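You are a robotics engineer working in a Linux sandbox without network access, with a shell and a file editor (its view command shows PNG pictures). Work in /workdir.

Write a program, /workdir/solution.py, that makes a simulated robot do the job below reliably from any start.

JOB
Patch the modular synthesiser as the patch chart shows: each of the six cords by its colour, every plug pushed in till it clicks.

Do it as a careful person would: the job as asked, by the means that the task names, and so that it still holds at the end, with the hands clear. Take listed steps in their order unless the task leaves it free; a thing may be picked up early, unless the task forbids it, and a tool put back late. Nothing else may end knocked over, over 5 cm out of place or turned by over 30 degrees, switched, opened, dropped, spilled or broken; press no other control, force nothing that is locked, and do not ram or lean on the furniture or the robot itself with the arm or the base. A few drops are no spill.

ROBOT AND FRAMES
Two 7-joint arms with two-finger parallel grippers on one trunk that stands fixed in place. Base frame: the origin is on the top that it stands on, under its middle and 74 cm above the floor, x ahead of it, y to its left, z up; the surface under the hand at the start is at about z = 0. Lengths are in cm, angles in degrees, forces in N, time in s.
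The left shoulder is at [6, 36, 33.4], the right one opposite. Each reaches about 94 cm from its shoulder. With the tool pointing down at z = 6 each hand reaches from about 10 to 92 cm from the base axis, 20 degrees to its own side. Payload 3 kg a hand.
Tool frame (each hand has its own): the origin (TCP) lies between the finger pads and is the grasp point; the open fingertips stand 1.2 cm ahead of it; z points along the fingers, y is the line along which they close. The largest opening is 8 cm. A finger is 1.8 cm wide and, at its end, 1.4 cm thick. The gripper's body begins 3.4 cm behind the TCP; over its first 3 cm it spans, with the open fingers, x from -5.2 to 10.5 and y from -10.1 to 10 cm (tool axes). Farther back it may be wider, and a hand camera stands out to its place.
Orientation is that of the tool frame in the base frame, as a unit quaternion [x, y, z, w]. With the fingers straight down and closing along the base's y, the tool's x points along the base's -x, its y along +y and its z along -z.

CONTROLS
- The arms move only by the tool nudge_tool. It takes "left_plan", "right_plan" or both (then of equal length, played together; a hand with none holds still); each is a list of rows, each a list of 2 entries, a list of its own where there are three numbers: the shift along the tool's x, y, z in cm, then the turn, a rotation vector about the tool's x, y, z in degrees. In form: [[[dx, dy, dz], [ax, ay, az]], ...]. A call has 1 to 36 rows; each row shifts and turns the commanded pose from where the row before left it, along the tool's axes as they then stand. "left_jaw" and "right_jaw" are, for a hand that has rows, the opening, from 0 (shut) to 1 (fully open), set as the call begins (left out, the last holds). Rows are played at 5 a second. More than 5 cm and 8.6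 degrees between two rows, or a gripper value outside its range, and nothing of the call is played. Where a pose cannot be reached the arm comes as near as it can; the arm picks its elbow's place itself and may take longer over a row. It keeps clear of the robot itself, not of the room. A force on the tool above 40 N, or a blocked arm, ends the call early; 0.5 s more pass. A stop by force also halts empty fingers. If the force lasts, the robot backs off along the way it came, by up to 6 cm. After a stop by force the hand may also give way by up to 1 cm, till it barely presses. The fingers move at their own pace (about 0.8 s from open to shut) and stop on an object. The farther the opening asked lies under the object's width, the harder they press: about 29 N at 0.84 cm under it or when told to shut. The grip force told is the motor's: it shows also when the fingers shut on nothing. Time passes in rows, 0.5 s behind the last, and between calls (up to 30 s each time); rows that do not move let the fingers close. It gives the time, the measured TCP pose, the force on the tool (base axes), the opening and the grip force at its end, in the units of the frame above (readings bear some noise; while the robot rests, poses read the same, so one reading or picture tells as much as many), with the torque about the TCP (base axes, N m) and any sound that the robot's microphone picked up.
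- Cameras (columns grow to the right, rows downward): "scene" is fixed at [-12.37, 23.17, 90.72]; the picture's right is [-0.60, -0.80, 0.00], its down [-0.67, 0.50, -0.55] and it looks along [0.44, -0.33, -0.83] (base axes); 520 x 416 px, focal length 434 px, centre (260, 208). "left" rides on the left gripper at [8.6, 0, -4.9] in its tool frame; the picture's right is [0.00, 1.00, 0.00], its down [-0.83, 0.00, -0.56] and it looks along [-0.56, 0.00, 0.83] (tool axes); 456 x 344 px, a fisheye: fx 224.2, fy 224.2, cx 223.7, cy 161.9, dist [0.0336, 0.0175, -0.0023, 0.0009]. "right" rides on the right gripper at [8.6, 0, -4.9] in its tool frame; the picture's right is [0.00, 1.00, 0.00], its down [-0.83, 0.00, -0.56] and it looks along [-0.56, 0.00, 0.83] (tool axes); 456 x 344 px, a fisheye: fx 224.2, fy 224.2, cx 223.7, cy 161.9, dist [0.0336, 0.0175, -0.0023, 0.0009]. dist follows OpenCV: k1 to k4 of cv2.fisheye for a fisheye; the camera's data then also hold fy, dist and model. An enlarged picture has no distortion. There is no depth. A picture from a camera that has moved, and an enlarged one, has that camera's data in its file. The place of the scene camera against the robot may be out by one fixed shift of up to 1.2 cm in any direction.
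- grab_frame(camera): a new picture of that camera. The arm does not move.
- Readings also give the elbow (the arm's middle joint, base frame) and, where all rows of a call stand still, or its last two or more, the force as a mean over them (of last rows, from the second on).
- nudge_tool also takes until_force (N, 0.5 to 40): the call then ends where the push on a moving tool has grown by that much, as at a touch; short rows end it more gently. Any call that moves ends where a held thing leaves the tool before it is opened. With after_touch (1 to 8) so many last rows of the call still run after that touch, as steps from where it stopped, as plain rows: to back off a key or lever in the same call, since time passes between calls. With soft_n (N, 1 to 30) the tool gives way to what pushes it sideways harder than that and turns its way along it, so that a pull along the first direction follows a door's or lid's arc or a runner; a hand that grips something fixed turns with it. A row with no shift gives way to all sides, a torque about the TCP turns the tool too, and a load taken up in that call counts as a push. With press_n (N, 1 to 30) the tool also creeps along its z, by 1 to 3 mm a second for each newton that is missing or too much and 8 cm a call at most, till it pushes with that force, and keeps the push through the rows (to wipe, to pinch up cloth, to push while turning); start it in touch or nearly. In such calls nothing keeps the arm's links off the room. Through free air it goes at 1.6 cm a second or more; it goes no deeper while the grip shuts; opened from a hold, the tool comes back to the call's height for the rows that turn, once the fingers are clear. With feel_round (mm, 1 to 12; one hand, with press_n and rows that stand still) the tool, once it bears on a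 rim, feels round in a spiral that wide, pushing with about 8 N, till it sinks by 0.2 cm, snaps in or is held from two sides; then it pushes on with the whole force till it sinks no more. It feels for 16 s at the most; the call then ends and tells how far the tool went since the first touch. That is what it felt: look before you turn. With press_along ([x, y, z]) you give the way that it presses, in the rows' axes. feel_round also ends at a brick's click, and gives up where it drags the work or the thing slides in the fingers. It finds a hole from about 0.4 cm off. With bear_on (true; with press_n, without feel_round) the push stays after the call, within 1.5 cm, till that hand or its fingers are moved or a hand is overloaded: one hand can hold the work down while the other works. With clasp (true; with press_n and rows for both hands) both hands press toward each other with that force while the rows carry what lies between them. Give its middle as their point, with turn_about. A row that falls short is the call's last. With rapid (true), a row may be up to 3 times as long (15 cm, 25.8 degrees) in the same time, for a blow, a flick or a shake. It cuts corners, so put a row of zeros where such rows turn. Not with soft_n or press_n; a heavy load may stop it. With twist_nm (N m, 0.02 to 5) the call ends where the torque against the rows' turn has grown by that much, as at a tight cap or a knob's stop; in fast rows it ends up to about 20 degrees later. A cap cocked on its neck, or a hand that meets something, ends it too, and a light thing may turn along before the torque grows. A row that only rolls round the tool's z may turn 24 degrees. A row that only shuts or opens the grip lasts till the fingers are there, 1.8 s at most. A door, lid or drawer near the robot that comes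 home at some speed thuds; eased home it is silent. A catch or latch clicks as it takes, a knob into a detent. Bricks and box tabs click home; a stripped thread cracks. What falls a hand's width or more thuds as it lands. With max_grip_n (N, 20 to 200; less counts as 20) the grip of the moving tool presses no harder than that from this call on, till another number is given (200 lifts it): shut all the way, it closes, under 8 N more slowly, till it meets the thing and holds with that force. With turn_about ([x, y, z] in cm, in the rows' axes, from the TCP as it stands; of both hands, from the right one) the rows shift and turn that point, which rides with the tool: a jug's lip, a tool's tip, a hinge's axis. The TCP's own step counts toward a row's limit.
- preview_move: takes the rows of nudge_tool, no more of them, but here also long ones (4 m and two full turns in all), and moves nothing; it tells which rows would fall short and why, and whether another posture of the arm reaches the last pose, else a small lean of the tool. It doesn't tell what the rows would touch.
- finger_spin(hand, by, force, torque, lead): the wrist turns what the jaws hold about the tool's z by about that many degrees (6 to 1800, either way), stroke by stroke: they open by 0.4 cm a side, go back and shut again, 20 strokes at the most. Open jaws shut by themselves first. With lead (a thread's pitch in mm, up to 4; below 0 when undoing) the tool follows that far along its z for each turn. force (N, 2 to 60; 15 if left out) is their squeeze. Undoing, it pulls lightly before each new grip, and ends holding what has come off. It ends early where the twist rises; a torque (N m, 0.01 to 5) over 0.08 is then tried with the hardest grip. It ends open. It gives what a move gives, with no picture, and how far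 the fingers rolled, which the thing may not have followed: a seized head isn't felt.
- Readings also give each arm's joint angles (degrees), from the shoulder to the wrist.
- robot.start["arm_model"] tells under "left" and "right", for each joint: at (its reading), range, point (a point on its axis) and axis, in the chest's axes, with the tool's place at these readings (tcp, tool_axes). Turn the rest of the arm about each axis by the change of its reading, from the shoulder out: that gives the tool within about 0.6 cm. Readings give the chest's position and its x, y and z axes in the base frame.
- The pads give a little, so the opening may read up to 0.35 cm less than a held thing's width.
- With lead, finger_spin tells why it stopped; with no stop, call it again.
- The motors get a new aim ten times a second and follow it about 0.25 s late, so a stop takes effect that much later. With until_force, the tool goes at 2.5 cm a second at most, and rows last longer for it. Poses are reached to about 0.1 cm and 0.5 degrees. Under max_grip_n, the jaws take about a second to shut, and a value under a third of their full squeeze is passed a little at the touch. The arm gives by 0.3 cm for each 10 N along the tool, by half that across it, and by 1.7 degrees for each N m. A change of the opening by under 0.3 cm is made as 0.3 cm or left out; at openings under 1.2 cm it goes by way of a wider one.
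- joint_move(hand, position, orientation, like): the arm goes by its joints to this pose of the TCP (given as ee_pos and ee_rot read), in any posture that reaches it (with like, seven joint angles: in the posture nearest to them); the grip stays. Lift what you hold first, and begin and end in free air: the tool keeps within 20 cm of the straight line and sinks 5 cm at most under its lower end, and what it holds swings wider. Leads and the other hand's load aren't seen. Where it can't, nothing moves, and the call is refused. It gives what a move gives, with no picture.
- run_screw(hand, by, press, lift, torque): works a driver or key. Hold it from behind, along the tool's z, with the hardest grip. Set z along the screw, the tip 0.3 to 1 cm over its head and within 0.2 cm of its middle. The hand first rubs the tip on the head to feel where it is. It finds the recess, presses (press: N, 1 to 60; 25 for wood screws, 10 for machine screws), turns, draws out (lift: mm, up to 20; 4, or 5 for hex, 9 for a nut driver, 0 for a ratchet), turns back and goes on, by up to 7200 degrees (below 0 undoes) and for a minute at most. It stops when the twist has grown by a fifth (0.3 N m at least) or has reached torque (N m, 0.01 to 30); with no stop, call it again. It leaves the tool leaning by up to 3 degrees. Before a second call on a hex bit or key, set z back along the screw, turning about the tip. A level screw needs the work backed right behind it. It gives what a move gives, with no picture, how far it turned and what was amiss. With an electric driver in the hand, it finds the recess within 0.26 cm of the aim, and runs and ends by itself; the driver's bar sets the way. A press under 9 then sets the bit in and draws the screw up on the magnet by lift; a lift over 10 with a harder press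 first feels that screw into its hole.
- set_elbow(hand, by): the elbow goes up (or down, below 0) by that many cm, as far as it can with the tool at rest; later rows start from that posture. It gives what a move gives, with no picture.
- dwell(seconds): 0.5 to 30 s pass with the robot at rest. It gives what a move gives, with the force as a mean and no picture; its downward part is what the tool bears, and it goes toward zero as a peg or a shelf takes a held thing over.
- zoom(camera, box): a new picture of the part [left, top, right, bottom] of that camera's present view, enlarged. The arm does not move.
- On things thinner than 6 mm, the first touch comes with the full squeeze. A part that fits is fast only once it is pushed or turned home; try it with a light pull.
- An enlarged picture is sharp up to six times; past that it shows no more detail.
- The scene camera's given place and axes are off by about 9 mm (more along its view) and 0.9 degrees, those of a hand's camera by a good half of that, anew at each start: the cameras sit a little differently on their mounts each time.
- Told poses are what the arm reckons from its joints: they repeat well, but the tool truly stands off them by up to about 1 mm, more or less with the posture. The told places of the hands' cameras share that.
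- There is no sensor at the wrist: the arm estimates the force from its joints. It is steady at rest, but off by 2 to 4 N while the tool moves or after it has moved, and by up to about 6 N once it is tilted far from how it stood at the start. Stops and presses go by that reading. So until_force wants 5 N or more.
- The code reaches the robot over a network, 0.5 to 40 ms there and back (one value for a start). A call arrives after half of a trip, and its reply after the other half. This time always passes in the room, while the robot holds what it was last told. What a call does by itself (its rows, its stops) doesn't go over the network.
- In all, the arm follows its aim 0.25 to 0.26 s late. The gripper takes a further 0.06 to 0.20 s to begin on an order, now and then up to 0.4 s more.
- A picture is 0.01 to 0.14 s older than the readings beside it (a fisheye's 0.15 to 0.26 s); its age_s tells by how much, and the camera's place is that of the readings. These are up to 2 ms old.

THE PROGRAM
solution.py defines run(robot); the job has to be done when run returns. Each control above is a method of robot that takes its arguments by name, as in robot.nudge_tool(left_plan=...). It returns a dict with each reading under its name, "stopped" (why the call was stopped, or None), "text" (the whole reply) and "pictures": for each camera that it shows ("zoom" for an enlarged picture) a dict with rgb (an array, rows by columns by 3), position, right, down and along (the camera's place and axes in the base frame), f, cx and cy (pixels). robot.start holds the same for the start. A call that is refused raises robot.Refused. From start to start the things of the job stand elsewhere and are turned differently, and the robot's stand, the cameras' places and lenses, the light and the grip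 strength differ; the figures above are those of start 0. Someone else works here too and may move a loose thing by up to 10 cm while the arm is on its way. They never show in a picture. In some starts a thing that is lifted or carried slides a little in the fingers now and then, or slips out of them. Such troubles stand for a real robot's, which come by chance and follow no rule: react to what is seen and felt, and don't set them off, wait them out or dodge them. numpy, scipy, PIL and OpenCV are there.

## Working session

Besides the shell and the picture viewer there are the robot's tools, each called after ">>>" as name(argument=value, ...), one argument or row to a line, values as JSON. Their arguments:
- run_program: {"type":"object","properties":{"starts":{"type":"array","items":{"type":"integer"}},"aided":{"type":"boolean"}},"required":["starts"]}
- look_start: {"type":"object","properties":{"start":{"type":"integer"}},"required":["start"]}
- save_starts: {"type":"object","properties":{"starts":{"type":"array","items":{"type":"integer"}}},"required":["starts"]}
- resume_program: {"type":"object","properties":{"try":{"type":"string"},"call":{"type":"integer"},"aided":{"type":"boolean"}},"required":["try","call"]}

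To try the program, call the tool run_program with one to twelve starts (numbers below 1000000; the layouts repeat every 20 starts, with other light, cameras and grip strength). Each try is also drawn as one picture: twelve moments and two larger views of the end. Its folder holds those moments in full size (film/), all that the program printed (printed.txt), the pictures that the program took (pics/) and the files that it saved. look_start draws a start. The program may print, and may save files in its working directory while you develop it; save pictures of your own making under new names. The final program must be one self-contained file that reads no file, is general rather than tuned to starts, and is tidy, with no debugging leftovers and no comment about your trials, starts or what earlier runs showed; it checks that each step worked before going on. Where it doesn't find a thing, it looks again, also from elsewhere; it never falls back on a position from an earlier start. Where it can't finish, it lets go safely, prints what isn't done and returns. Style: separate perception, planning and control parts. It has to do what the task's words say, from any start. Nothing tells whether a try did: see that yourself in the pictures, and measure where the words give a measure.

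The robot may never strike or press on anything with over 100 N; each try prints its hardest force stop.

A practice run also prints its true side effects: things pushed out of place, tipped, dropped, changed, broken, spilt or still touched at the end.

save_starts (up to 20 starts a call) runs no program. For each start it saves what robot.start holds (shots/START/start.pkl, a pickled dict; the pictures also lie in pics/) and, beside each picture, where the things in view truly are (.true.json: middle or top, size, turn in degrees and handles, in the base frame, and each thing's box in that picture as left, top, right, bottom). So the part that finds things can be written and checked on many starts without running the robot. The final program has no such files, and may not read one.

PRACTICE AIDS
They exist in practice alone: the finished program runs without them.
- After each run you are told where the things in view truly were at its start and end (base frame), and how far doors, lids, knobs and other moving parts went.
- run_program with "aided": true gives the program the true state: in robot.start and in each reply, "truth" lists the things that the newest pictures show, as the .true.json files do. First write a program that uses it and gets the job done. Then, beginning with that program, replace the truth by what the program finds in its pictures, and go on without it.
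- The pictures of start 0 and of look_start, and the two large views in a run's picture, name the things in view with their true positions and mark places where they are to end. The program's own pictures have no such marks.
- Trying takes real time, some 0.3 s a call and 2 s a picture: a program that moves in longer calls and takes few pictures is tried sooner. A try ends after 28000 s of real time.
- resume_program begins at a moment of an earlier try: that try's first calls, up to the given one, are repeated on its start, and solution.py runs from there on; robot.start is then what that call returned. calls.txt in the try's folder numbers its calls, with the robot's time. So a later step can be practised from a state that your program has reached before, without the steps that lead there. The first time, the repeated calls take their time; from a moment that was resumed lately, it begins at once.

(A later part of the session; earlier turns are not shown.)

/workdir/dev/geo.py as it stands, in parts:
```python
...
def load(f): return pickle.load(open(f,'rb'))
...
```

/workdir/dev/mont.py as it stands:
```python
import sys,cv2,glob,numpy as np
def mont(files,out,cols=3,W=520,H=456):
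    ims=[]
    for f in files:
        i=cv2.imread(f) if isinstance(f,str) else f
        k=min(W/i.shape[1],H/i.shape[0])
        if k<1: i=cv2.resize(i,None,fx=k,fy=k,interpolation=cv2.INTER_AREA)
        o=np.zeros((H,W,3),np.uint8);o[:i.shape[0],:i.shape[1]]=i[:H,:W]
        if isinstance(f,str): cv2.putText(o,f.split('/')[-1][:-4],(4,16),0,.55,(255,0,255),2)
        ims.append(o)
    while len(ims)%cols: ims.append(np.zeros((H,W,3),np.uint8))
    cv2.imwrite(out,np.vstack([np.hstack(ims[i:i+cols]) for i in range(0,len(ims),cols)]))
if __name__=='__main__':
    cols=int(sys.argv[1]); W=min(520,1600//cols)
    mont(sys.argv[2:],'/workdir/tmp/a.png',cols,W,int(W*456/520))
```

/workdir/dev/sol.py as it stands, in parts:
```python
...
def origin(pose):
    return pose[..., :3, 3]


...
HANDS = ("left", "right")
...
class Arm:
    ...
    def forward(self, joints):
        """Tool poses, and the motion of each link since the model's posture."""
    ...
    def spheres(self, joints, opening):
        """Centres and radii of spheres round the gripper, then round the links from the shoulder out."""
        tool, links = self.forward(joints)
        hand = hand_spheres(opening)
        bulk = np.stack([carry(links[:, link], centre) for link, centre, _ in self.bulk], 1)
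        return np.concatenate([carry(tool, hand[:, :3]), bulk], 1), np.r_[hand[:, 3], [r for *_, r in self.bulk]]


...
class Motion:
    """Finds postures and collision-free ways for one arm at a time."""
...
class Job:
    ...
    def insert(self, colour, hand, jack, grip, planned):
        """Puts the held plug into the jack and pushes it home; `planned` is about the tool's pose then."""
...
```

```bash
cd /workdir; cat dev/src/50_task.py
```

```text
def in_tool(view, tool):
    """A view with its camera given in a tool's frame."""
    return view.placed(inverse(tool) @ view.pose)


class Job:
    """Leads the robot through the job and keeps what is known of it."""

    def __init__(self, robot):
        self.rig, self.motion = Rig(robot), Motion(robot.start)
        self.world, self.planner = self.motion.world, None
        self.panels, self.patch = {}, {}
        self.seated, self.lying, self.cords, self.hints = {}, {}, {}, {}

    # ---------------------------------------------------------------------------- getting about

    def travel(self, hand, joints, pose=None, rule=None, without=()):
        """Takes an arm to a posture by a free way."""
        rig, arm = self.rig, self.motion.arms[hand]
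        way = self.motion.route(hand, rig.joints(hand), joints, rig.width(hand), rig.joints(OTHER[hand]), rule, without)
        poses = arm.forward(np.array(way))[0]
        if pose is not None:
            poses[-1] = pose
        for pose, joints in zip(poses, way):
            self.swing(hand, pose, joints)

    def swing(self, hand, pose, joints, halvings=3):
        """A joint move; one that the robot refuses is halved, and its last bit is made on a straight line."""
        rig = self.rig
        if rig.swing(hand, pose, joints):
            return
        if not halvings:
            return rig.move(hand, pose, step=2.0)
        middle = (rig.joints(hand) + joints) / 2
        self.swing(hand, self.motion.arms[hand].forward(middle[None])[0][0], middle, halvings - 1)
        self.swing(hand, pose, joints, halvings - 1)

    def enter(self, chain, rule=None):
        self.travel(chain.hand, chain.joints[0], chain.poses[0], rule)

    def park(self, hand):
        if np.abs(self.rig.joints(hand) - self.motion.parked[hand]).max() > 15:
            self.travel(hand, self.motion.parked[hand])

    def viewpoint(self, hand, target, distance, direction=UP, spread=15):
        rig = self.rig
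        return self.motion.viewpoint(hand, rig.mount(hand), np.asarray(target, float), distance, direction, spread,
                                     rig.joints(hand), rig.joints(OTHER[hand]))

    def watch(self, target, distance, direction=UP, spread=15):
        """Brings whichever camera can do it best to look at a target, and returns its hand."""
        for _ in range(2):
            chain = min((self.viewpoint(hand, target, distance, direction, spread) for hand in HANDS),
                        key=lambda chain: chain.cost)
            if chain.cost < 6:
                break
            for hand in HANDS:
                self.park(hand)
        if np.isinf(chain.cost):
            raise Mishap("no camera can get there")
        self.enter(chain)
        return chain.hand

    # ---------------------------------------------------------------------------- the survey

    def survey(self):
        """Finds the synthesiser, the chart and the cords, and calibrates both cameras on the jacks."""
        rig, world = self.rig, self.world
        for hand in HANDS:
            rig.move(hand, lifted(rig.pose(hand), max(HANGING, rig.pose(hand)[2, 3])), step=4.5, opening=8)
        extents = [self.motion.arms[hand].spheres(rig.joints(hand)[None], 8) for hand in HANDS]
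        left, right = (max(FENCE_LEAST, (abs(centres[0, :, 1]) + radii).max() + 1) for centres, radii in extents)
        world.fence(left, -right)
        world.put("unseen things", shift(40), (25, 90, 14))
        world.put("unseen chart", shift(68), (22, 90, 31))
        panel, chart = self.find_furniture()
        middle = origin(panel)[1]
        world.drop("unseen")
        world.fence(max(FENCE_LEAST, middle + FENCE_ASIDE), min(-FENCE_LEAST, middle - FENCE_ASIDE))
        world.put("synth case", panel @ shift(z=-PANEL_HEIGHT / 2), CASE_HALF + (PANEL_HEIGHT / 2 + 0.3,))
        world.put("synth knobs", panel @ shift(KNOB_ROW), (1.3, MODULE_MIDDLES[0] + 1.3, 1.9))
        self.put_chart(chart)
        for side in (1, -1):
            world.put(f"unseen corner {side}", panel @ shift(44, side * 61), (25, 25, 7))
        self.motion.choose_parking()
        self.planner = Planner(self.motion, panel)
        for colour in CORD_COLOURS:
            self.forget(colour)
        for hand, side in zip(HANDS, (1, -1)):
            for x in (-16, 6):
                self.spot(hand, carry(panel, (x, side * 30, -PANEL_HEIGHT)), 17)
        for hand in HANDS:
            self.park(OTHER[hand])
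            self.calibrate(hand)
        self.planner.panel = self.panels["left"]
        self.read(chart)

    def find_furniture(self):
        rig, views, panel, chart = self.rig, [], None, None
        for x, y in ((28, 30), (34, 14), (24, 40)):
            for hand, side in zip(HANDS, (1, -1)):
                chain = self.viewpoint(hand, (x, side * y, 0), 52)
                if np.isfinite(chain.cost):
                    self.enter(chain)
            for hand in HANDS:
                views.append(rig.look(hand, tag='survey'))
                rig.casts[hand] = colour_cast(views[-1], plane(np.eye(4), np.arange(10, 55), np.arange(-45, 45)))
            panel, chart = find_panel(views), find_chart(views)
            if panel is not None and chart is not None:
                return panel, chart
        raise Mishap("the synthesiser or its chart is not to be seen")

    def put_chart(self, chart):
        self.world.put("chart", chart @ shift(CHART_HEIGHT / 2, 0, -3), (CHART_HEIGHT / 2, CHART_HALF_WIDTH, 3), 1.5)

    def calibrate(self, hand):
        """Looks at the jacks with the hand rolled and shifted, to learn how its camera really sits."""
        rig, panel = self.rig, self.planner.panel
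        for _ in range(3):
            y, yaw, side = self.motion.rng.uniform([-12, -180, -1], [12, 180, 1], (150, 3)).T
            base, aside = (panel @ shift(-2, y + sign * 6.5 * np.sign(side), 11) @ turn("z", yaw) @ DOWNWARD for sign in (1, -1))
            poses = [base @ turn("z", roll) for roll in (-75, 0, 75)] + [aside @ turn("z", 20)]
            chain = self.motion.best(hand, poses, abs(y + 6.5 * np.sign(side)) / 12, 8, rig.joints(hand))
            if np.isinf(chain.cost):
                continue
            self.enter(chain)
            views = []
            for pose in chain.poses:
                if views:
                    rig.move(hand, pose)
                views.append(rig.look(hand, origin(lifted(pose, PANEL_HEIGHT)), 12, tag='cal'))
            found = calibrate(views, panel)
            if found:
                rig.corrections[hand], self.panels[hand] = found
                return
        raise Mishap(f"the {hand} camera could not be calibrated")

    def read(self, chart):
        """Reads from the chart which jacks each cord joins."""
        for distance, aside in ((42, 0), (36, 0.35), (46, -0.35), (34, 0)):
            target = carry(chart, (17, 0, 0))
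            hand = self.watch(target, distance, chart[:3, 2] + 0.3 * UP + aside * chart[:3, 1])
            view = self.rig.look(hand, target, 24, tag='chart')
            found = find_chart([view])
            if found is not None:
                chart = refine_chart(view, found)[0]
                self.patch = read_chart(view, chart) or {}
                if self.patch:
                    log('patch', self.patch)  #DBG
                    return self.put_chart(chart)
        raise Mishap("the chart could not be read")

    # ---------------------------------------------------------------------------- finding plugs

    def table_points(self, middle, radius):
        """A raster of places round a point where a plug could lie."""
        span = np.arange(-radius, radius, 0.2)
        points = plane(shift(middle[0], middle[1], BARREL_RADIUS), span, span).reshape(-1, 3)
        return points[self.world.distance(points, ("table", "fence", "unseen")) > 0.5]

    def forget(self, colour):
        self.lying[colour], self.cords[colour] = [], []

    def spot(self, hand, middle, radius):
        """Notes the plugs and cords that a hand's camera sees lying round a point."""
        view, points = self.rig.look(hand, middle, radius, tag='spot'), self.table_points(middle, 1.2 * radius)

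        def merged(found, known, apart):
            found = [pose for pose in found if self.motion.in_sight(view.eye, origin(pose), {})]
            return found + [pose for pose in known if all(length(origin(pose) - origin(new)) > apart for new in found)]

        for colour in self.lying:
            image = tint(view, colour)
            self.lying[colour] = merged(find_plugs(view, image, points), self.lying[colour], 2.5)[:2]
            self.cords[colour] = merged(find_cord(view, image, points - (BARREL_RADIUS - CORD_RADIUS) * UP), self.cords[colour], 1.5)
        log('  known', {c: ([(origin(p)[:2].round(1).tolist(), round(float(heading(p[:3, 2])))) for p in self.lying[c]], len(self.cords[c])) for c in self.lying})  #DBG

    def locate(self, colour):
        """Where no plug of a cord is known, searches the table outward from where it was last."""
        zones = list(carry(self.planner.panel, [(x, y, -PANEL_HEIGHT) for x, y in SEARCH_ZONES]))
        if colour in self.hints:
            zones = sorted(zones + [self.hints[colour]], key=lambda zone: length(zone - self.hints[colour]))
        for zone in zones:
            if self.lying[colour]:
                return
            following = bool(self.cords[colour])
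            if following:
                zone = origin(np.array(self.cords[colour])).mean(0)
            try:
                self.spot(self.watch(zone, 40), zone, 17)
            except Mishap as mishap:
                print(f"Can't look at part of the table: {mishap}.")
            if following:
                return

    def litter(self, colour):
        """Points that the other loose cords cover."""
        points = [origin(piece) for name, pieces in self.cords.items() if name != colour for piece in pieces]
        return np.array(points + [carry(plug, (0, 0, z)) for name, plugs in self.lying.items() if name != colour
                                  for plug in plugs for z in (1, -1, -3)])

    # ---------------------------------------------------------------------------- handling a plug

    def tether(self, hand, anchor, slack=25.0):
        """A rule for a carrying hand: the cord hangs clear, or stays slack towards its anchor."""
        now = origin(self.rig.pose(hand))
        if anchor is None:
            return lambda tools: tools[:, 2, 3] > min(now[2], HANGING) - 5
        most = max(slack, length(now - anchor) + 1)
        return lambda tools: (length(origin(tools) - anchor) < most) & (tools[:, 2, 3] > OVER_PLUGS - 2)

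    def aim_grasp(self, colour, hand, grasp):
        """Looks closely at what is to be picked up, and returns where it really lies."""
        planned = grasp.thing
        middle = carry(planned, (0, 0, 0 if grasp.drop else -BARREL_LENGTH / 2))
        view, points = self.rig.look(hand, middle, 5.5, tag='pick'), self.table_points(middle, 4)
        if grasp.drop:
            pieces = find_cord(view, tint(view, colour), points - (BARREL_RADIUS - CORD_RADIUS) * UP)
            found = [piece @ turn("x", way) for piece in pieces for way in (0, 180)]
        else:
            found = find_plugs(view, tint(view, colour), points)
        found = [pose for pose in found if length(origin(pose) - origin(planned)) < 2.5 and pose[:3, 2] @ planned[:3, 2] > 0.9]
        if not found:
            raise Mishap("it does not lie where it did")
        thing = min(found, key=lambda pose: length(origin(pose) - origin(planned)))
        if not grasp.drop:
            thing = fit_plug([view], colour, thing, (0.05, 0.5, 0.5, 8, 1.5), reach=0.4)[0]
        log('  pick', colour, hand, grasp.drop, origin(thing), heading(thing[:3, 2]).round(1), 'vs planned', origin(thing) - origin(planned))  #DBG
        return frame(origin(lifted(thing, planned[2, 3])), thing[:3, 2] * [1, 1, 0], UP)

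    def pick(self, colour, grasp, chain):
        """Picks up a lying plug or cord."""
        rig, hand = self.rig, chain.hand
        self.forget(colour)
        self.hints[colour] = origin(lifted(grasp.thing, 0))
        self.park(OTHER[hand])
        self.enter(chain)
        tool = self.aim_grasp(colour, hand, grasp) @ grasp.hold
        rig.move(hand, tool @ shift(z=-2.2), opening=PICK_OPENING)
        rig.move(hand, tool, step=0.5, until_force=14)
        width = rig.grip(hand, 0)
        if not (width < 0.7 if grasp.drop else abs(width - GRIPPED_BARREL) < 0.14):
            raise Mishap("the fingers closed on something else")
        rig.move(hand, tool @ shift(z=-2), step=1.0)
        rig.move(hand, *chain.poses[2:], step=2.5)

    def lower(self, chain, end):
        """Lets a hanging cord come to rest, then lays it down along a chain."""
        self.rig.call("dwell", seconds=3)
        self.rig.move(chain.hand, *chain.poses[1:end], step=1.5)

    def restage(self, colour, grasp, pick, staging, anchor):
        """Lays a cord out where its plug can be taken."""
        rig, hand, down = self.rig, pick.hand, staging.poses[-1]
        self.pick(colour, grasp, pick)
        self.enter(staging, self.tether(hand, anchor))
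        self.hints[colour] = origin(lifted(staging.poses[0] if grasp.drop else down, 0))
        self.lower(staging, -1)
        rig.go(hand, shift(z=0.15) @ down, step=0.6, until_force=8)
        rig.grip(hand, PICK_OPENING)
        rig.move(hand, staging.poses[-2])

    def check_hold(self, hand):
        if abs(self.rig.width(hand) - GRIPPED_BARREL) > 0.16:
            raise Mishap(f"the {hand} hand has lost the barrel")

    def hand_over(self, colour, plan, anchor):
        """Passes the plug to the other hand; returns its pose in that hand's frame."""
        rig, giver, taker = self.rig, plan.offer.hand, plan.take.hand
        self.enter(plan.offer, self.tether(giver, anchor))
        if plan.landing is not None:
            self.hints[colour] = origin(lifted(plan.landing, 0))
            self.lower(plan.offer, -1)
        self.check_hold(giver)
        rig.grip(taker, TAKE_OPENING)
        self.enter(plan.take)
        tool = rig.pose(giver)
        middle = carry(tool @ inverse(GIVE), (0, 0, -1))
        rig.note = dict(colour=colour, holder=giver)  #DBG
        views = [in_tool(rig.look(taker, middle, 3, tag='offer'), tool)]
        rig.move(taker, plan.take.poses[1])
        views += [in_tool(rig.look(hand, middle, 3, tag='offer'), tool) for hand in (taker, giver)]
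        grip, share = fit_plug(views, colour, inverse(GIVE), (0.15, 0.02, 0.25, 0.5, 6), rig.width(giver), [0, 1], 0.4)
        grip, share = true_grip(rig, colour, giver, inverse(GIVE), grip, share)  #DBG
        correction = tool @ grip @ inverse(plan.offer.poses[-2] @ inverse(GIVE))
        log('  offered', origin(GIVE @ grip), rotation_vector(GIVE @ grip), share)  #DBG
        slide = origin(GIVE @ grip)[2]
        if share < 0.3 or abs(slide) > 0.5 or length(rotation_vector(GIVE @ grip)) > 12:
            raise Mishap("the plug sits badly in the fingers")
        line_up, take = (correction @ pose @ shift(z=-slide) for pose in plan.take.poses[2:4])
        rig.move(taker, between(*plan.take.poses[:2], 0.5), line_up, step=1.5)
        rig.move(taker, take, step=0.7, until_force=10)
        rig.grip(taker, 0)
        self.check_hold(taker)
        rig.grip(giver, 3)
        rig.move(giver, plan.offer.poses[-1], step=1.5)
        self.check_hold(taker)
        grip = inverse(take) @ tool @ grip
        grip = frame(origin(grip), grip[:3, 2], (1, 0, 0))
        rig.note = dict(colour=colour, holder=taker)  #DBG
        views = []
        for pose in (take @ turn("z", -ROLL), take @ turn("z", ROLL)):
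            rig.move(taker, pose)
            views.append(in_tool(rig.look(giver, carry(pose @ grip, (0, 0, -1)), 3, tag='held'), rig.pose(taker)))
        views.append(in_tool(rig.look(taker, carry(pose @ grip, (0, 0, -1)), 3, tag='held'), rig.pose(taker)))
        grip, share = fit_plug(views, colour, grip, (0.2, 0.03, 0.25, 0.7, 6), rig.width(taker), [0, 1], 0.4)
        grip, share = true_grip(rig, colour, taker, inverse(TAKE), grip, share)  #DBG
        log('  held', origin(grip), rotation_vector(grip), share)  #DBG
        if share < 0.3:
            raise Mishap("the plug does not show in the fingers")
        rig.move(taker, take)
        self.park(giver)
        return grip

    def insert(self, colour, hand, jack, grip, planned):
        """Puts the held plug into the jack and pushes it home; `planned` is about the tool's pose then."""
        rig, panel = self.rig, self.panels[hand]
        facing = planned[:3, 0]

        def home(panel):
            return frame(carry(panel, JACKS[jack]), -UP, facing) @ inverse(grip)

        rig.move(hand, shift(z=6) @ home(panel), step=2.5)
        rig.move(hand, shift(z=AIM_HEIGHT) @ home(panel), step=1.2, until_force=8)
        self.check_hold(hand)
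        rig.note = dict(colour=colour, holder=hand, grip=grip, panel=panel, jack=jack, seated=dict(self.seated))  #DBG
        view = rig.look(hand, carry(panel, JACKS[jack]) + 1.5 * UP, 5.5, tag='aim')
        panel, shows = refine_panel(view, panel, jack, self.seated)
        again, share = fit_plug([in_tool(view, rig.pose(hand))], colour, grip, (0.1, 0.03, 0.1, 0.7, 2), rig.width(hand), (), 0.25)
        log('  aim', jack, shows, origin(again) - origin(grip), rotation_vector(again) - rotation_vector(grip), share)  #DBG
        seat = self.find_hole(hand, home(panel))
        clicked = self.push(hand, seat)
        self.release(hand, seat)
        if not clicked:
            clicked = self.push_by_shoulder(hand, frame(carry(panel, JACKS[jack]), -UP, facing))
        log('  RESULT', colour, jack, hand, clicked, rig.state['time_s'])  #DBG
        rig.move(hand, lifted(seat, OVER_PLUGS), loaded=True)
        self.seated[jack] = colour
        self.world.put(f"plug {jack}", at(self.planner.mouth(jack) + 1.9 * UP), (0, 0, 1.6), BARREL_RADIUS)

    def find_hole(self, hand, seat):
        """Pecks round the aim until the pin sinks in; returns the seat that goes with that place."""
        rig = self.rig
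        for x, y in PECKS:
            tried = seat @ shift(x, y)
            rig.move(hand, shift(z=PIN_LENGTH + 0.3) @ tried, step=0.5)
            stopped = rig.go(hand, shift(z=PIN_LENGTH - 0.75) @ tried, step=0.1, until_force=8)
            height = rig.pose(hand)[2, 3] - seat[2, 3]
            log('  peck', x, y, round(height, 2), rig.force(hand), stopped)  #DBG
            if height < PIN_LENGTH - 0.3:
                return tried
            rig.go(hand, shift(z=PIN_LENGTH + 0.3) @ tried, step=0.5, loaded=True)
        raise Mishap("the pin does not find the hole")

    def push(self, hand, seat):
        """Pushes along the jack, rocking a little once it gets hard, until the plug clicks."""
        rig = self.rig
        for depth, sway in ((0.4, 0), (0.8, 0.06), (1.15, 0.12), (1.45, 0.2)):
            deep = shift(z=-depth) @ seat
            rocking = [deep @ shift(sway * x, sway * y) for x, y in ((1, 0), (-1, 0), (0, 1), (0, -1), (0, 0)) if sway]
            stopped = rig.go(hand, deep, *rocking, step=0.14, loaded=True)
            log('  push', depth, round(rig.pose(hand)[2, 3] - seat[2, 3], 2), rig.force(hand), rig.heard_click())  #DBG
            if rig.heard_click() or stopped:
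                break
        return rig.heard_click()

    def release(self, hand, seat):
        """Takes the load off and opens the jaws a little."""
        rig = self.rig
        rig.go(hand, lifted(seat, rig.pose(hand)[2, 3] - 0.1), step=0.3, loaded=True)
        rig.grip(hand, LOOSE_OPENING)

    def push_by_shoulder(self, hand, plug):
        """Takes the sleeve, so that the fingertips bear on the barrel's back and can't slide, and pushes."""
        rig, seat = self.rig, plug @ shift(z=-BARREL_LENGTH - FINGERTIP)
        rig.move(hand, shift(z=0.95) @ seat, step=1.0, loaded=True)
        clicked = rig.grip(hand, 0) < 0.8 and self.push(hand, seat)
        self.release(hand, seat)
        return clicked

    # ---------------------------------------------------------------------------- the job

    def plug_in(self, colour):
        """Gets one more plug of a cord into its jack."""
        rig = self.rig
        jacks = [jack for jack in self.patch[colour] if jack not in self.seated]
        anchor = next((self.planner.anchor(jack) for jack in self.patch[colour] if jack in self.seated), None)
        self.locate(colour)
        scene = Scene(jacks, anchor, self.seated, self.litter(colour), {hand: rig.joints(hand) for hand in HANDS})
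        plan = self.planner.transfer(self.lying[colour], scene)
        if plan is None:
            plan = self.planner.restaging(self.lying[colour], self.cords[colour], scene)
            if plan is None:
                raise Mishap("no hand can take it")
            return self.restage(colour, *plan, anchor)
        log('PLAN', colour, round(plan.cost, 1), plan.pick.hand, plan.jack, rig.state['time_s'], '' if plan.landing is None else (origin(plan.landing), heading(plan.landing[:3, 2]).round()))  #DBG
        self.pick(colour, plan.grasp, plan.pick)
        grip = self.hand_over(colour, plan, anchor)
        taker = plan.take.hand
        self.enter(plan.insertion, self.tether(taker, anchor) if plan.landing is None else self.tether(taker, origin(plan.landing), 34))
        self.insert(colour, taker, plan.jack, grip, plan.insertion.poses[-1])

    def order(self):
        """The cords from the back row to the front, so that no loop falls over an open jack."""
        def key(colour):
            places = np.array([JACKS[jack] for jack in self.patch[colour]])
            return -places[:, 0].sum(), np.ptp(places[:, 1])
        return sorted(self.patch, key=key)


PECKS = ((0, 0), (0.18, 0), (-0.18, 0), (0, 0.18), (0, -0.18), (0.34, 0), (-0.34, 0),
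         (0.2, 0.2), (-0.2, 0.2), (-0.2, -0.2), (0.2, -0.2))
GRIPPED_BARREL = 1.08
SEARCH_ZONES = ((-16, 30), (6, 32), (-16, -30), (6, -32), (-20, 0), (-5, 48), (-5, -48), (14, 0))


def run(robot):
    job = Job(robot)
    t0 = time.time()  #DBG
    try:
        job.survey()
        for colour in job.order():
            for _ in range(5):
                if any(jack not in job.seated for jack in job.patch[colour]):
                    job.plug_in(colour)
            del job.lying[colour], job.cords[colour]
            log('real', time.time() - t0)  #DBG
    except (Mishap, robot.Refused) as mishap:
        print(mishap)
        log('MISHAP', mishap)  #DBG
```

```bash
cd /workdir; sed -n 212,266p dev/src/30_plan.py; cat dev/build.sh dev/t2.py dev/sm.sh dev/ed.py
```

```text
    def route(self, hand, start, goal, opening, other, rule=None, without=()):
        """Postures to pass through by joint moves; `rule` tells for tool poses whether the load allows them."""
        arm = self.arms[hand]
        ends = np.array([start, goal])
        tools = arm.forward(ends)[0]
        room = self.clearance(hand, ends, opening, other, without) - 0.3

        def allowed(joints):
            wanted = np.minimum(2.5, (room + length(joints[:, None] - ends) / 25).min(1))
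            good = self.clearance(hand, joints, opening, other, without) > wanted
            return good if rule is None else good & rule(arm.forward(joints)[0])

        def passable(a, b):
            share = np.linspace(0, 1, int(np.abs(b - a).max() / 2.5) + 4)[:, None]
            joints = a + share * (b - a)
            path = origin(arm.forward(joints)[0])
            straight = length(path - path[0] - share * (path[-1] - path[0])).max() < 17
            return straight and path[:, 2].min() > min(path[0, 2], path[-1, 2]) - 3.5 and allowed(joints[1:-1]).all()

        if passable(start, goal):
            return [goal]
        share = self.rng.uniform(0, 1, (500, 1))
        share[:160] = share[:160].round()
        between = start + share * (goal - start)
        places = arm.forward(between)[0]
        places[:, :3, 3] = origin(tools[0]) + share * (origin(tools[1]) - origin(tools[0]))
        places[:, :3, 3] += (self.rng.normal(0, 10, (500, 3)) + [0, 0, 8]) * self.rng.uniform(0.2, 1.6, (500, 1))
        vias, reached = arm.solve(places, between, 12)
        vias = np.concatenate([vias[reached], between + self.rng.normal(0, 20, between.shape)])
        vias = vias[arm.margin(vias) > 7]
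        nodes = np.concatenate([ends, vias[allowed(vias)][:260]]) if len(vias) else ends
        weights = length(nodes[:, None] - nodes) + 40
        checked = set()
        for _ in range(900):
            distances, previous = dijkstra(weights, indices=0, return_predecessors=True)
            if np.isinf(distances[1]):
                break
            path = [1]
            while path[0]:
                path.insert(0, previous[path[0]])
            for a, b in zip(path, path[1:]):
                if (a, b) not in checked and not passable(nodes[a], nodes[b]):
                    weights[a, b] = weights[b, a] = np.inf
                    break
                checked.add((a, b))
            else:
                return list(nodes[path[1:]])
        raise Mishap(f"no free way for the {hand} arm")

    def in_sight(self, eyes, points, joints):
        """Whether nothing known stands between eyes and points; `joints` holds the arms that may."""
        eyes, points = np.broadcast_arrays(eyes, points)
        span = length(points - eyes)[..., None, None]
        samples = points[..., None, :] + (eyes - points)[..., None, :] * (np.geomspace(2.5 / 60, 0.9, 14)[:, None])
        clear = (self.world.distance(samples, ("table", "unseen", "fence")) > 0).all(-1)
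#!/bin/bash
# build.sh [final] : concatenates dev/src into solution.py
cd /workdir
if [ "$1" = final ]; then cat dev/src/*.py | grep -v '#DBG' | sed -E "s/, tag=('[^']*'|f'[^']*'|tag)//" > solution.py; else cat dev/src/*.py "$@" > solution.py; fi
python3 -m py_compile solution.py && cp solution.py dev/sol.py
import sys;sys.path.insert(0,'/workdir/dev')
import sol,mock,time,json,glob,pickle,numpy as np,traceback
from sol import *
VERB=int(sys.argv[1])
def lg(*a):
    s=' '.join(map(str,a))
    if VERB>1 and not s.startswith('   shot') or VERB==1 and not s.startswith(('   t=','   shot','  p','  h','  o','  aim','  known','  RES','   holes')) or s.startswith('MISHAP'): print(s)
sol.log=lg
L=pickle.load(open('/workdir/dev/layouts.pkl','rb'))
def truth(n):
    P={c:[] for c in CORD_COLOURS}; panel=L[n][0]
    for f in glob.glob(f'/workdir/shots/{n}/pics/*.true.json'):
        t=json.load(open(f)); T=t['things'] if isinstance(t,dict) else t
        for x in T:
            if x['name'].endswith('patch plug'):
                c=x['name'].split()[0]; p=np.array(x['centre']); a=np.radians(x['yaw']+90); d=np.array([np.cos(a),np.sin(a),0])
                if d@(origin(panel)-p)*0+d[1]*(origin(panel)[1]-p[1])<0: d=-d
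                q=frame(p+1.4*d,d,UP)
                if all(length(origin(q)-origin(o))>1 for o in P[c]): P[c].append(q)
    return P
PATCH={'red':['KEYS PITCH','OSCILLATOR PITCH'],'yellow':['KEYS GATE','ENVELOPE GATE'],'blue':['OSCILLATOR TRIANGLE','FILTER INPUT'],'green':['WOBBLE SINE','FILTER SWEEP'],'orange':['FILTER OUT','AMPLIFIER INPUT'],'purple':['ENVELOPE OUT','AMPLIFIER LEVEL']}
for n in map(int,sys.argv[2:]):
    panel,chart=L[n]; P=truth(n); R=mock.Mock(sol,n); cur={}
    for c,(x,y) in dict(red=(-18,27),yellow=(-5,28),blue=(9,29),green=(-16,-27),orange=(-6,-28),purple=(7,-27)).items():
        if not P[c]: P[c]=[frame(carry(panel,(x+d,y,-4.4)),(0,-np.sign(y),0),UP) for d in (-2,2)]
    sol.find_panel=lambda v:panel; sol.find_chart=lambda v:chart; sol.calibrate=lambda v,p:(np.eye(4),p)
    sol.refine_chart=lambda v,c:(c,1); sol.read_chart=lambda v,c:PATCH; sol.tint=lambda v,c:c
    sol.find_plugs=lambda v,c,pts:[p for p in P[c] if len(pts) and length(pts-origin(p)).min()<1.5]
    sol.fit_plug=lambda v,c,p,*a,**k:(p,1.); sol.refine_panel=lambda v,p,j,t:(p,True)
    sol.Rig.heard_click=lambda s:True; sol.pickle=type('x',(),dict(dump=staticmethod(lambda *a:0)))
    def U(p): # U-shaped cord behind a pair of plugs
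        a=p[0]; b=p[1] if len(p)>1 else a@shift(y=4*(1 if (a@shift(y=4))[0,3]<a[0,3] else -1))
        C=[lifted(q@shift(z=-z),.2) for q in (a,b) for z in np.arange(6,17,1.5)]
        return C+[lifted(between(a,b,.5)@shift(z=-18.5)@turn('x',90),.2)]
    C={c:U(P[c]) for c in P}
    sol.find_cord=lambda v,c,pts:[p for p in C[c] if len(pts) and length(pts-origin(p)).min()<1]
    job=Job(R); costs=[]
    def ho(colour,plan,anchor):
        costs.append(f'{plan.pick.hand[0]}{plan.cost:.0f}'); R.held=1.08
        P[colour][:]=[plan.landing] if plan.landing is not None else []; C[colour]=[]
        return Job.hand_over(job,colour,plan,anchor)
    def rs(colour,grasp,pick,st,anchor):
        costs.append(f"({pick.hand[0]}{'c' if grasp.drop else 'b'}{pick.cost:.0f},{st.cost:.0f})"); R.held=.3 if grasp.drop else 1.08
        Job.restage(job,colour,grasp,pick,st,anchor); R.held=1.08
        a,b=origin(st.poses[0]),origin(st.poses[-1])
        P[colour][:]=[frame(np.r_[a[:2],.6],(a-b)*[1,1,0],UP) if grasp.drop else st.poses[-1]@inverse(grasp.hold)]; C[colour]=[]
    job.restage=rs; job.hand_over=ho; R.held=1.08
    t=time.time()
    try:
        job.survey()
        for c in job.order():
            try:
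                for _ in range(6):
                    if any(j not in job.seated for j in PATCH[c]): job.plug_in(c)
            except Mishap as e:
                costs.append(f'[{c}: {e}]'); R.held=1.08
                for h in HANDS: R.q[h]=job.motion.parked[h].copy()
                job.rig.call('dwell',seconds=1)
            job.lying.pop(c); job.cords.pop(c); costs.append('|')
    except Mishap as e: print('survey',e)
    print(n,origin(panel)[1].round(),' '.join(costs),'sim',round(R.t),'cpu',round(time.time()-t),flush=True)
#!/bin/bash
# sm.sh RUN [pattern]: short summary of logs
for d in /workdir/runs/$1_*; do echo "== ${d##*/}"; grep -E "${2:-TRUE|peck|push|RESULT|MISS|MISHAP|REFUSED|POSTURE|^PLAN|restage}" $d/log.txt | sed -E 's/np.float64//g; s/array//g; s/ +/ /g; s/([0-9]\.[0-9]{2})[0-9]+/\1/g; s/stopped in row[^;]*;.*/STOP/' | cut -c1-${3:-150}; done
B,S,P,C,T=['/workdir/dev/src/'+x for x in ('10_base.py','20_see.py','30_plan.py','40_ctrl.py','50_task.py')]
def sub(f,a,b,n=1):
    s=open(f).read(); assert a in s,(f,a); open(f,'w').write(s.replace(a,b) if n==0 else s.replace(a,b,n))
def cut(f,a,b,new):
    "replace from marker a up to (not including) marker b"
    s=open(f).read(); i=s.index(a); j=s.index(b,i+1) if b else len(s); open(f,'w').write(s[:i]+new+s[j:])
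```

```bash
cd /workdir; cat dev/mock.py; cat dev/tf.py; cat dev/dl.py; ls runs | tail -30
```

```text
import pickle,numpy as np,copy
from scipy.spatial.transform import Rotation
class Refused(Exception): pass
class Mock:
    Refused=Refused
    def __init__(s,sol,n):
        s.sol=sol; s.start=pickle.load(open(f'/workdir/shots/{n}/start.pkl','rb')); st=s.start
        s.arms={h:sol.Arm(st['arm_model'][h],np.array(st['chest position']),np.random.default_rng(0)) for h in sol.HANDS}
        s.q={h:np.array(st[h+'_joint angles']) for h in sol.HANDS}; s.w={h:8. for h in sol.HANDS}; s.t=0; s.calls=0
    def T(s,h): return s.arms[h].forward(s.q[h][None])[0][0]
    def reply(s,stopped=None,text=''):
        r=dict(stopped=stopped,text=text,time_s=round(s.t,1),pictures={}); s.calls+=1
        for h in s.q:
            T=s.T(h); r[h+'_ee_pos']=list(T[:3,3]); r[h+'_ee_rot']=list(Rotation.from_matrix(T[:3,:3]).as_quat()); r[h+'_joint angles']=list(s.q[h]); r[h+'_width']=s.w[h]; r[h+'_force']=[0,0,0]; r[h+'_grip_force']=0
        return r
    def nudge_tool(s,**k):
        for h in s.q:
            if h+'_plan' not in k: continue
            rows=k[h+'_plan']; assert 1<=len(rows)<=36
            if h+'_jaw' in k: s.w[h]=max(k[h+'_jaw']*8,getattr(s,'held',1.07))
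            T=s.T(h)
            for d,a in rows:
                assert np.linalg.norm(d)<=5 and np.linalg.norm(a)<=8.6
                T=T@s.sol.at(d)@s.sol.spin(a); s.q[h]=s.arms[h].solve(T[None],s.q[h][None],5)[0][0]; s.t+=.2
        s.t+=.5
        return s.reply()
    def joint_move(s,hand,position,orientation,like):
        T=s.sol.at(position); T[:3,:3]=Rotation.from_quat(orientation).as_matrix()
        q,ok=s.arms[hand].solve(T[None],np.array([like]),4)
        if not ok[0]: raise Refused('ik')
        s.t+=1+np.abs(q[0]-s.q[hand]).max()/50; s.q[hand]=q[0]; return s.reply()
    def dwell(s,seconds): s.t+=seconds; return s.reply()
    def grab_frame(s,camera): return dict(pictures={camera:s.start['pictures'][camera]})
    def zoom(s,camera,box): return dict(pictures={'zoom':s.start['pictures'][camera]})
"offline test of in-hand fits: tf.py RUNGLOB KIND [indices to draw]"
from dl import *
sol.log=lambda *a:0
def truth_in(v,hand,colour,nominal):
    tool=v.rec['tools'][hand]; T=[x for x in things(v) if x['name']==colour+' patch plug']
    if not T: return None
    t=min(T,key=lambda x:length(np.array(x['centre'])-origin(tool)))
    c=carry(inverse(tool),t['centre']); a=np.arange(-30,30,.1); G=turn('y',a)@nominal
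    k=np.argmin(abs(np.degrees(np.arccos(abs((tool@G)[:,2,2])))-t['tilt'])+.01*abs(a)); g=G[k]; g[:3,3]=c*[1,0,1]+1.2*g[:3,2]
    return np.r_[origin(inverse(nominal)@g)[[0,2]],a[k]]
kind=sys.argv[2]; draw=list(map(int,sys.argv[3:])); ims=[]; n=0; E=[]
for d in sorted(glob.glob('/workdir/runs/'+sys.argv[1])):
    V=lvs(d.split('/')[-1]+f'/v*_{kind}_*')
    for i in range(0,len(V)-2,3):
        W=V[i:i+3]; no=W[0].rec['note']; h,c=no['holder'],no['colour']; nom=inverse(GIVE if kind=='offer' else TAKE)
        for v in W: v.cast=v.rec['cast']
        if not draw or n in draw:
            g,s=fit_plug([in_tool(v,v.rec['tools'][h]) for v in W],c,nom,(0.2,0.03,0.35,0.7,8),W[0].rec['widths'][h],[0,1])
            r=inverse(nom)@g; f=np.r_[origin(r)[[0,2]],rotation_vector(r)[1]]
            t=[x for x in (truth_in(v,h,c,nom) for v in W) if x is not None] if W[0].rec['truth'] else []
            t=np.mean(t,0) if t else f*np.nan; E.append(np.r_[f-t,s])
            if draw or len(glob.glob('/workdir/runs/'+sys.argv[1]))<5 or s<.45 or (abs(f-t)>[.12,.25,2.5]).any(): print(n,W[0].name,c,'fit',f,'err',f-t,'share',round(s,2))
            if draw: ims+=draw_fit(2.8)
        n+=1
E=np.array(E); print(len(E),'mean',np.nanmean(E,0),'sd',np.nanstd(E,0),'minshare',E[:,3].min())
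if ims: out(ims,6 if len(ims)>3 else 3)
import sys;sys.path.insert(0,'/workdir/dev')
from sol import *
import sol,glob
from mont import mont
sol.log=print
def rec(f): return pickle.load(open(f,'rb'))
def lv(f):
    r=rec(f); v=View(r['picture'],r['pose']); v.rec=r; v.name=f.split('/')[-2][4:]+'/'+f.split('/')[-1][:-4]; return v
def lvs(pat): return [lv(f) for f in sorted(glob.glob('/workdir/runs/'+pat))]
def u8(a): return np.ascontiguousarray(np.nan_to_num(a).clip(0,255).astype(np.uint8)[...,::-1]) if a.ndim==3 else cv2.cvtColor(np.nan_to_num(a*255).clip(0,255).astype(np.uint8),cv2.COLOR_GRAY2BGR)
def out(ims,cols,W=None):
    W=W or min(max(i.shape[1] for i in ims),1600//cols); H=max(int(i.shape[0]*min(1,W/i.shape[1])) for i in ims); mont(ims,'/workdir/tmp/a.png',cols,W,H)
def things(v):
    t=v.rec['truth']; return (t['things'] if isinstance(t,dict) else t) or []
def draw_fit(crop=None):
    (placed,pose),traces,good=fit_plug.last; k=0; ims=[]
    for v,(P,F,N,W) in zip(placed,traces):
        o=u8(v.rgb.astype(float)); px=v.project(carry(pose,P)); tip=v.project(carry(pose,[[0,0,1.2],[0,0,0]]))
        z=1
        if crop: 
            c=v.project(carry(pose,[0,0,-1.])); h=crop*v.focal[0]/length(origin(pose)-v.eye); z=200/h
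            o=cv2.warpAffine(o,np.array([[z,0,200-z*c[0]],[0,z,200-z*c[1]]]),(400,400),flags=cv2.INTER_CUBIC); px,F,tip=[(a-c)*z+200 for a in (px,F,tip)]
        for a,b in zip(px,F):
            cv2.circle(o,tuple((a*8).astype(int)),10,(255,255,255),-1,cv2.LINE_AA,3); cv2.circle(o,tuple((b*8).astype(int)),8,(0,255,0) if good[k] else (255,0,255),-1,cv2.LINE_AA,3); k+=1
        cv2.circle(o,tuple((tip[0]*8).astype(int)),16,(0,0,255),-1,cv2.LINE_AA,3)
        ims.append(o)
    return ims
011_start0
012_start0
013_start0
014_start20
014_start24
014_start25
014_start34
015_start20
015_start24
015_start25
015_start34
016_start20
016_start22
016_start25
016_start27
017_start26
017_start27
017_start28
017_start29
018_start20
018_start22
018_start25
018_start27
019_start20
019_start22
019_start25
019_start27
020_start22
021_start25
022_start25
```

```bash
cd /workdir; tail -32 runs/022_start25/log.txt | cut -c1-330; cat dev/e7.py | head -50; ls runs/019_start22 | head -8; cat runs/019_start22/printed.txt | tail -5
```

```text
   t=213.0 nudge_tool left p [ 32.41 -25.65   8.53] F [-2.2 -1.3  4.2] w 1.12 q [66 40  0 99 -1 41  8]  
R top [0.01 0.03 0.15] [-0.47 -0.13 -0.1 ] [-2.1 -1.3  4.2] False None 1.12
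   t=215.7 nudge_tool left p [ 32.39 -25.66   8.52] F [-3.9  1.1 18.8] w 1.12 q [66 40  0 99 -1 41  8]  
R ff 0.5 0.8 [-0.01  0.02  0.14] [-0.68 -0.27 -0.  ] [-3.9  1.1 18.8] False None 1.12
   t=217.0 nudge_tool left p [ 32.32 -25.46   7.57] F [-2.3 -1.3  9.2] w 1.15 q [66 40  0 99 -1 40  8]  
R ff 0.5 1.2 [-0.08  0.22 -0.81] [-0.73 -0.11  0.25] [-2.3 -1.3  9.2] False None 1.15
   t=218.2 nudge_tool left p [ 32.31 -25.44   7.57] F [-1.7 -3.2 14.1] w 1.15 q [ 66  40   0 100  -1  39   8]  
R ff 0.5 1.5 [-0.09  0.24 -0.81] [-1.04 -0.2   0.25] [-1.7 -3.2 14.1] False None 1.15
   t=219.3 nudge_tool left p [ 32.3  -25.42   7.55] F [-0.7 -4.7 18.5] w 1.15 q [ 66  40   0 100  -1  39   8]  
R ff 0.5 1.8 [-0.1   0.26 -0.83] [-1.35 -0.28  0.25] [-0.7 -4.7 18.5] False None 1.15
   t=221.2 nudge_tool left p [ 32.28 -25.42   7.55] F [-0.7 -6.1  3.2] w 1.15 q [66 41  0 98 -1 42  8]  
R back [-0.12  0.26 -0.83] [0.43 0.28 0.  ] [-0.7 -6.1  3.2] False None 1.15
   t=223.1 nudge_tool left p [ 32.25 -25.43   8.04] F [-1.4 -2.1 -0.5] w 1.12 q [66 40  0 98 -1 42  8]  
R back [-0.15  0.25 -0.34] [0.94 0.25 0.  ] [-1.4 -2.1 -0.5] False None 1.12
   t=224.4 nudge_tool left p [ 32.59 -25.75   8.73] F [-1.3  0.5  0.3] w 1.12 q [66 40  1 98 -1 42  8]  
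R back [ 0.19 -0.07  0.35] [-0.04  0.16  0.  ] [-1.3  0.5  0.3] False None 1.12
   t=225.6 nudge_tool left p [ 32.34 -25.67   8.54] F [-0.6  0.4  1.9] w 1.12 q [67 40  0 99 -1 41  8]  
R back [-0.06  0.01  0.16] [-0.23 -0.4  -0.  ] [-0.6  0.4  1.9] False None 1.12
   t=226.5 nudge_tool left p [ 32.37 -25.67   8.54] F [-2.2  1.1  4.9] w 1.12 q [66 40  1 98 -1 42  8]  
R top [-0.03  0.01  0.16] [-0.04  0.16  0.  ] [-2.2  1.1  4.9] False None 1.12
   t=229.2 nudge_tool left p [ 32.44 -25.79   8.54] F [-5.1  4.9 18.8] w 1.15 q [66 40  1 98 -1 42  8]  
R ff 0 0.8 [ 0.04 -0.11  0.16] [-0.14  0.21  0.  ] [-5.1  4.9 18.8] False None 1.15
   t=230.3 nudge_tool left p [ 32.47 -25.89   8.54] F [-5.4  4.3 23.5] w 1.15 q [66 40  1 98 -1 42  8]  
R ff 0 1.2 [ 0.07 -0.21  0.16] [-0.36  0.07 -0.  ] [-5.4  4.3 23.5] False None 1.15
   t=231.5 nudge_tool left p [ 32.53 -26.     8.51] F [-3.   4.2 28.9] w 1.15 q [66 40  1 98 -1 42  8]  
R ff 0 1.5 [ 0.13 -0.32  0.13] [-0.41 -0.03 -0.  ] [-3.   4.2 28.9] False None 1.15
   t=232.6 nudge_tool left p [ 32.59 -26.11   8.5 ] F [-3.   3.3 33. ] w 1.15 q [66 40  1 98 -1 41  8]  
R ff 0 1.8 [ 0.19 -0.43  0.12] [-0.73 -0.11 -0.  ] [-3.   3.3 33. ] False None 1.15
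   t=233.9 nudge_tool left p [ 32.55 -26.06   8.51] F [ 3.3 -8.9 27.6] w 1.15 q [66 40  1 98 -1 41  8]  
R back [ 0.15 -0.38  0.13] [-0.85 -0.57  0.15] [ 3.3 -8.9 27.6] False None 1.15
   t=235.4 nudge_tool left p [ 32.39 -25.71   8.5 ] F [ 2.4 -6.5 31.6] w 1.18 q [66 40  1 98 -1 42  8]  
R top [-0.02  0.01  0.12] [-0.04  0.16 -0.35] [ 2.  -5.2 31.8] False None 1.18


def run(robot):
    rig = Rig(robot); h = 'left'
    top = rig.pose(h); z0 = top[2, 3]
    way = unit((np.array([6, 36, 0]) - origin(top)) * [1, 1, 0])
    def rep(tag): log('R', tag, origin(rig.pose(h)) - origin(top), rotation_vector(rig.pose(h) @ inverse(top)), rig.force(h), rig.heard_click(), rig.state['stopped'], rig.width(h))
    def back():
        for _ in range(4):
            rig.go(h, shift(z=0.1) @ top, step=0.15); rep('back')
            if abs(rig.pose(h)[2, 3] - z0 - 0.1) < 0.12: break
        rig.go(h, top, step=0.1); rig.call('dwell', seconds=0.5); rep('top')
    rep('start')
    for ff in (0.35,):
        for d in (0.8, 1.2, 1.5, 1.8):
            rig.go(h, at(way * ff * max(d - .3, 0) - d * UP) @ top, step=0.14, loaded=True); rep(f'ff {ff} {d}')
            if rig.heard_click(): break
        back()
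    for soft in (2, None):
        for press in (12, 18, 24):
            rig.play(h, [STILL] * 10, press_n=press, **(dict(soft_n=soft) if soft else {})); rep(f'soft {soft} press {press}')
            if rig.heard_click(): break
        back()
    rig.play(h, [STILL] * 5, press_n=22, feel_round=3); rep('feel'); log(rig.state['text'][-300:])
    back()
    for ff in (0.2, 0.5, 0):
        for d in (0.8, 1.2, 1.5, 1.8):
            rig.go(h, at(way * ff * max(d - .3, 0) - d * UP) @ top, step=0.14, loaded=True); rep(f'ff {ff} {d}')
            if rig.heard_click(): break
        back()
calls.txt
film
film.png
log.txt
pics
printed.txt
solution.py
v001_survey_left.pkl
the right hand fell short (stopped in row 5 (right hand): the force on the tool changed by as much as was asked; the commanded pose now lies on the row's line, as far along as the tool got)
```

```bash
cd /workdir; python3 - <<'E'
import sys;sys.path.insert(0,'dev')
from sol import *
import sol,pickle,json,glob
sol.log=lambda *a:0
st=pickle.load(open('shots/0/start.pkl','rb'))
m=Motion(st)
for h in HANDS:
    a=m.arms[h]; print(h,a.low,a.high,a.shoulder)
    for q in ([0,-45,0,115,0,105,0],[0,-45,0,100,0,108,0],[0,-60,0,110,0,110,0],[0,-30,0,80,0,120,0]):
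        q=np.array([q],float); T=a.forward(q)[0][0]; c,r=a.spheres(q,8); print(q[0],origin(T),T[:3,2],T[:3,0],'zmax',(c[0,:,2]+r).max().round(),'xmin',(c[0,:,0]-r).min().round(),'y',(c[0,:,1]-r).min().round(),(c[0,:,1]+r).max().round())
t=json.load(open(glob.glob('shots/0/pics/*scene*.true.json')[0])); T=t['things'] if isinstance(t,dict) else t
for x in T[:20]: print({k:v for k,v in x.items() if k!='box'})
E
```

```text
left [-164.  -99. -164.    6. -164.  -33. -209.] [164.  99. 164. 174. 164. 179. 119.] [ 5.99 36.02 33.39]
[  0. -45.   0. 115.   0. 105.   0.] [33.31 36.02 62.6 ] [ 0.09  0.   -1.  ] [-1.    0.   -0.09] zmax 91.0 xmin -21.0 y 25.0 47.0
[  0. -45.   0. 100.   0. 108.   0.] [30.67 36.02 73.13] [ 0.29  0.   -0.96] [-0.96  0.   -0.29] zmax 100.0 xmin -23.0 y 25.0 47.0
[  0. -60.   0. 110.   0. 110.   0.] [22.21 36.02 70.9 ] [ 0.34  0.   -0.94] [-0.94  0.   -0.34] zmax 98.0 xmin -30.0 y 25.0 47.0
[  0. -30.   0.  80.   0. 120.   0.] [33.71 36.02 77.03] [ 0.17  0.   -0.98] [-0.98  0.   -0.17] zmax 105.0 xmin -15.0 y 25.0 47.0
right [-164.  -99. -164.    6. -164.  -33. -209.] [164.  99. 164. 174. 164. 179. 119.] [  5.99 -35.98  33.39]
[  0. -45.   0. 115.   0. 105.   0.] [ 33.31 -35.98  62.6 ] [ 0.09  0.   -1.  ] [-1.   -0.   -0.09] zmax 91.0 xmin -21.0 y -47.0 -25.0
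[  0. -45.   0. 100.   0. 108.   0.] [ 30.67 -35.98  73.13] [ 0.29  0.   -0.96] [-0.96 -0.   -0.29] zmax 100.0 xmin -23.0 y -47.0 -25.0
[  0. -60.   0. 110.   0. 110.   0.] [ 22.21 -35.98  70.9 ] [ 0.34  0.   -0.94] [-0.94 -0.   -0.34] zmax 98.0 xmin -30.0 y -47.0 -25.0
[  0. -30.   0.  80.   0. 120.   0.] [ 33.71 -35.98  77.03] [ 0.17  0.   -0.98] [-0.98 -0.   -0.17] zmax 105.0 xmin -15.0 y -47.0 -25.0
{'name': 'red patch cord', 'centre': [12.3, 18.1, 0.2], 'corners': [[12.8, 9.5, 0.6], [16.6, 10.7, 0.6], [11.7, 25.1, 0.2], [8.9, 24.3, 0.2]], 'top_z': 0.6}
{'name': 'red patch plug', 'centre': [13.5, 7.2, 0.6], 'size': [1.2, 1.2, 5.2], 'yaw': -163.0, 'tilt': 90, 'foot_top_z': [0.0, 1.2]}
{'name': 'red patch plug', 'centre': [17.3, 8.4, 0.6], 'size': [1.2, 1.2, 5.2], 'yaw': -163.0, 'tilt': 90, 'foot_top_z': [0.0, 1.2]}
{'name': 'yellow patch cord', 'centre': [28.3, 24.0, 0.2], 'corners': [[26.6, 15.6, 0.6], [30.5, 15.6, 0.6], [29.6, 30.9, 0.2], [26.4, 30.6, 0.2]], 'top_z': 0.6}
{'name': 'yellow patch plug', 'centre': [26.6, 13.2, 0.6], 'size': [1.2, 1.2, 5.2], 'yaw': 1.0, 'tilt': 90, 'foot_top_z': [0.0, 1.2]}
{'name': 'yellow patch plug', 'centre': [30.6, 13.2, 0.6], 'size': [1.2, 1.2, 5.2], 'yaw': 1.0, 'tilt': 90, 'foot_top_z': [0.0, 1.2]}
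{'name': 'blue patch cord', 'centre': [42.5, 25.3, 0.2], 'corners': [[41.9, 16.7, 0.6], [45.8, 17.3, 0.6], [42.5, 32.5, 0.2], [40.0, 31.9, 0.2]], 'top_z': 0.6}
{'name': 'blue patch plug', 'centre': [42.3, 14.3, 0.6], 'size': [1.2, 1.2, 5.2], 'yaw': -171.0, 'tilt': 90, 'foot_top_z': [0.0, 1.2]}
{'name': 'blue patch plug', 'centre': [46.2, 14.9, 0.6], 'size': [1.2, 1.2, 5.2], 'yaw': 9.0, 'tilt': 90, 'foot_top_z': [0.0, 1.2]}
{'name': 'green patch plug', 'centre': [18.1, -44.4, 0.6], 'size': [1.2, 1.2, 5.2], 'yaw': 172.0, 'tilt': 90, 'foot_top_z': [0.0, 1.2]}
{'name': 'orange patch cord', 'centre': [26.2, -58.0, 0.2], 'corners': [[25.2, -65.3, 0.2], [28.0, -64.9, 0.2], [27.9, -49.5, 0.6], [23.9, -49.6, 0.6]], 'top_z': 0.6}
{'name': 'orange patch plug', 'centre': [23.8, -47.2, 0.6], 'size': [1.2, 1.2, 5.2], 'yaw': 2.0, 'tilt': 90, 'foot_top_z': [0.0, 1.2]}
{'name': 'orange patch plug', 'centre': [27.8, -47.1, 0.6], 'size': [1.2, 1.2, 5.2], 'yaw': 2.0, 'tilt': 90, 'foot_top_z': [0.0, 1.2]}
{'name': 'purple patch cord', 'centre': [36.6, -54.1, 0.2], 'corners': [[34.7, -61.0, 0.2], [42.3, -47.5, 0.6], [38.8, -45.7, 0.6], [32.1, -59.9, 0.2]], 'top_z': 0.6}
{'name': 'purple patch plug', 'centre': [39.9, -43.6, 0.6], 'size': [1.2, 1.2, 5.2], 'yaw': -28.0, 'tilt': 90, 'foot_top_z': [0.0, 1.2]}
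{'name': 'purple patch plug', 'centre': [43.4, -45.4, 0.6], 'size': [1.2, 1.2, 5.2], 'yaw': -28.0, 'tilt': 90, 'foot_top_z': [0.0, 1.2]}
```

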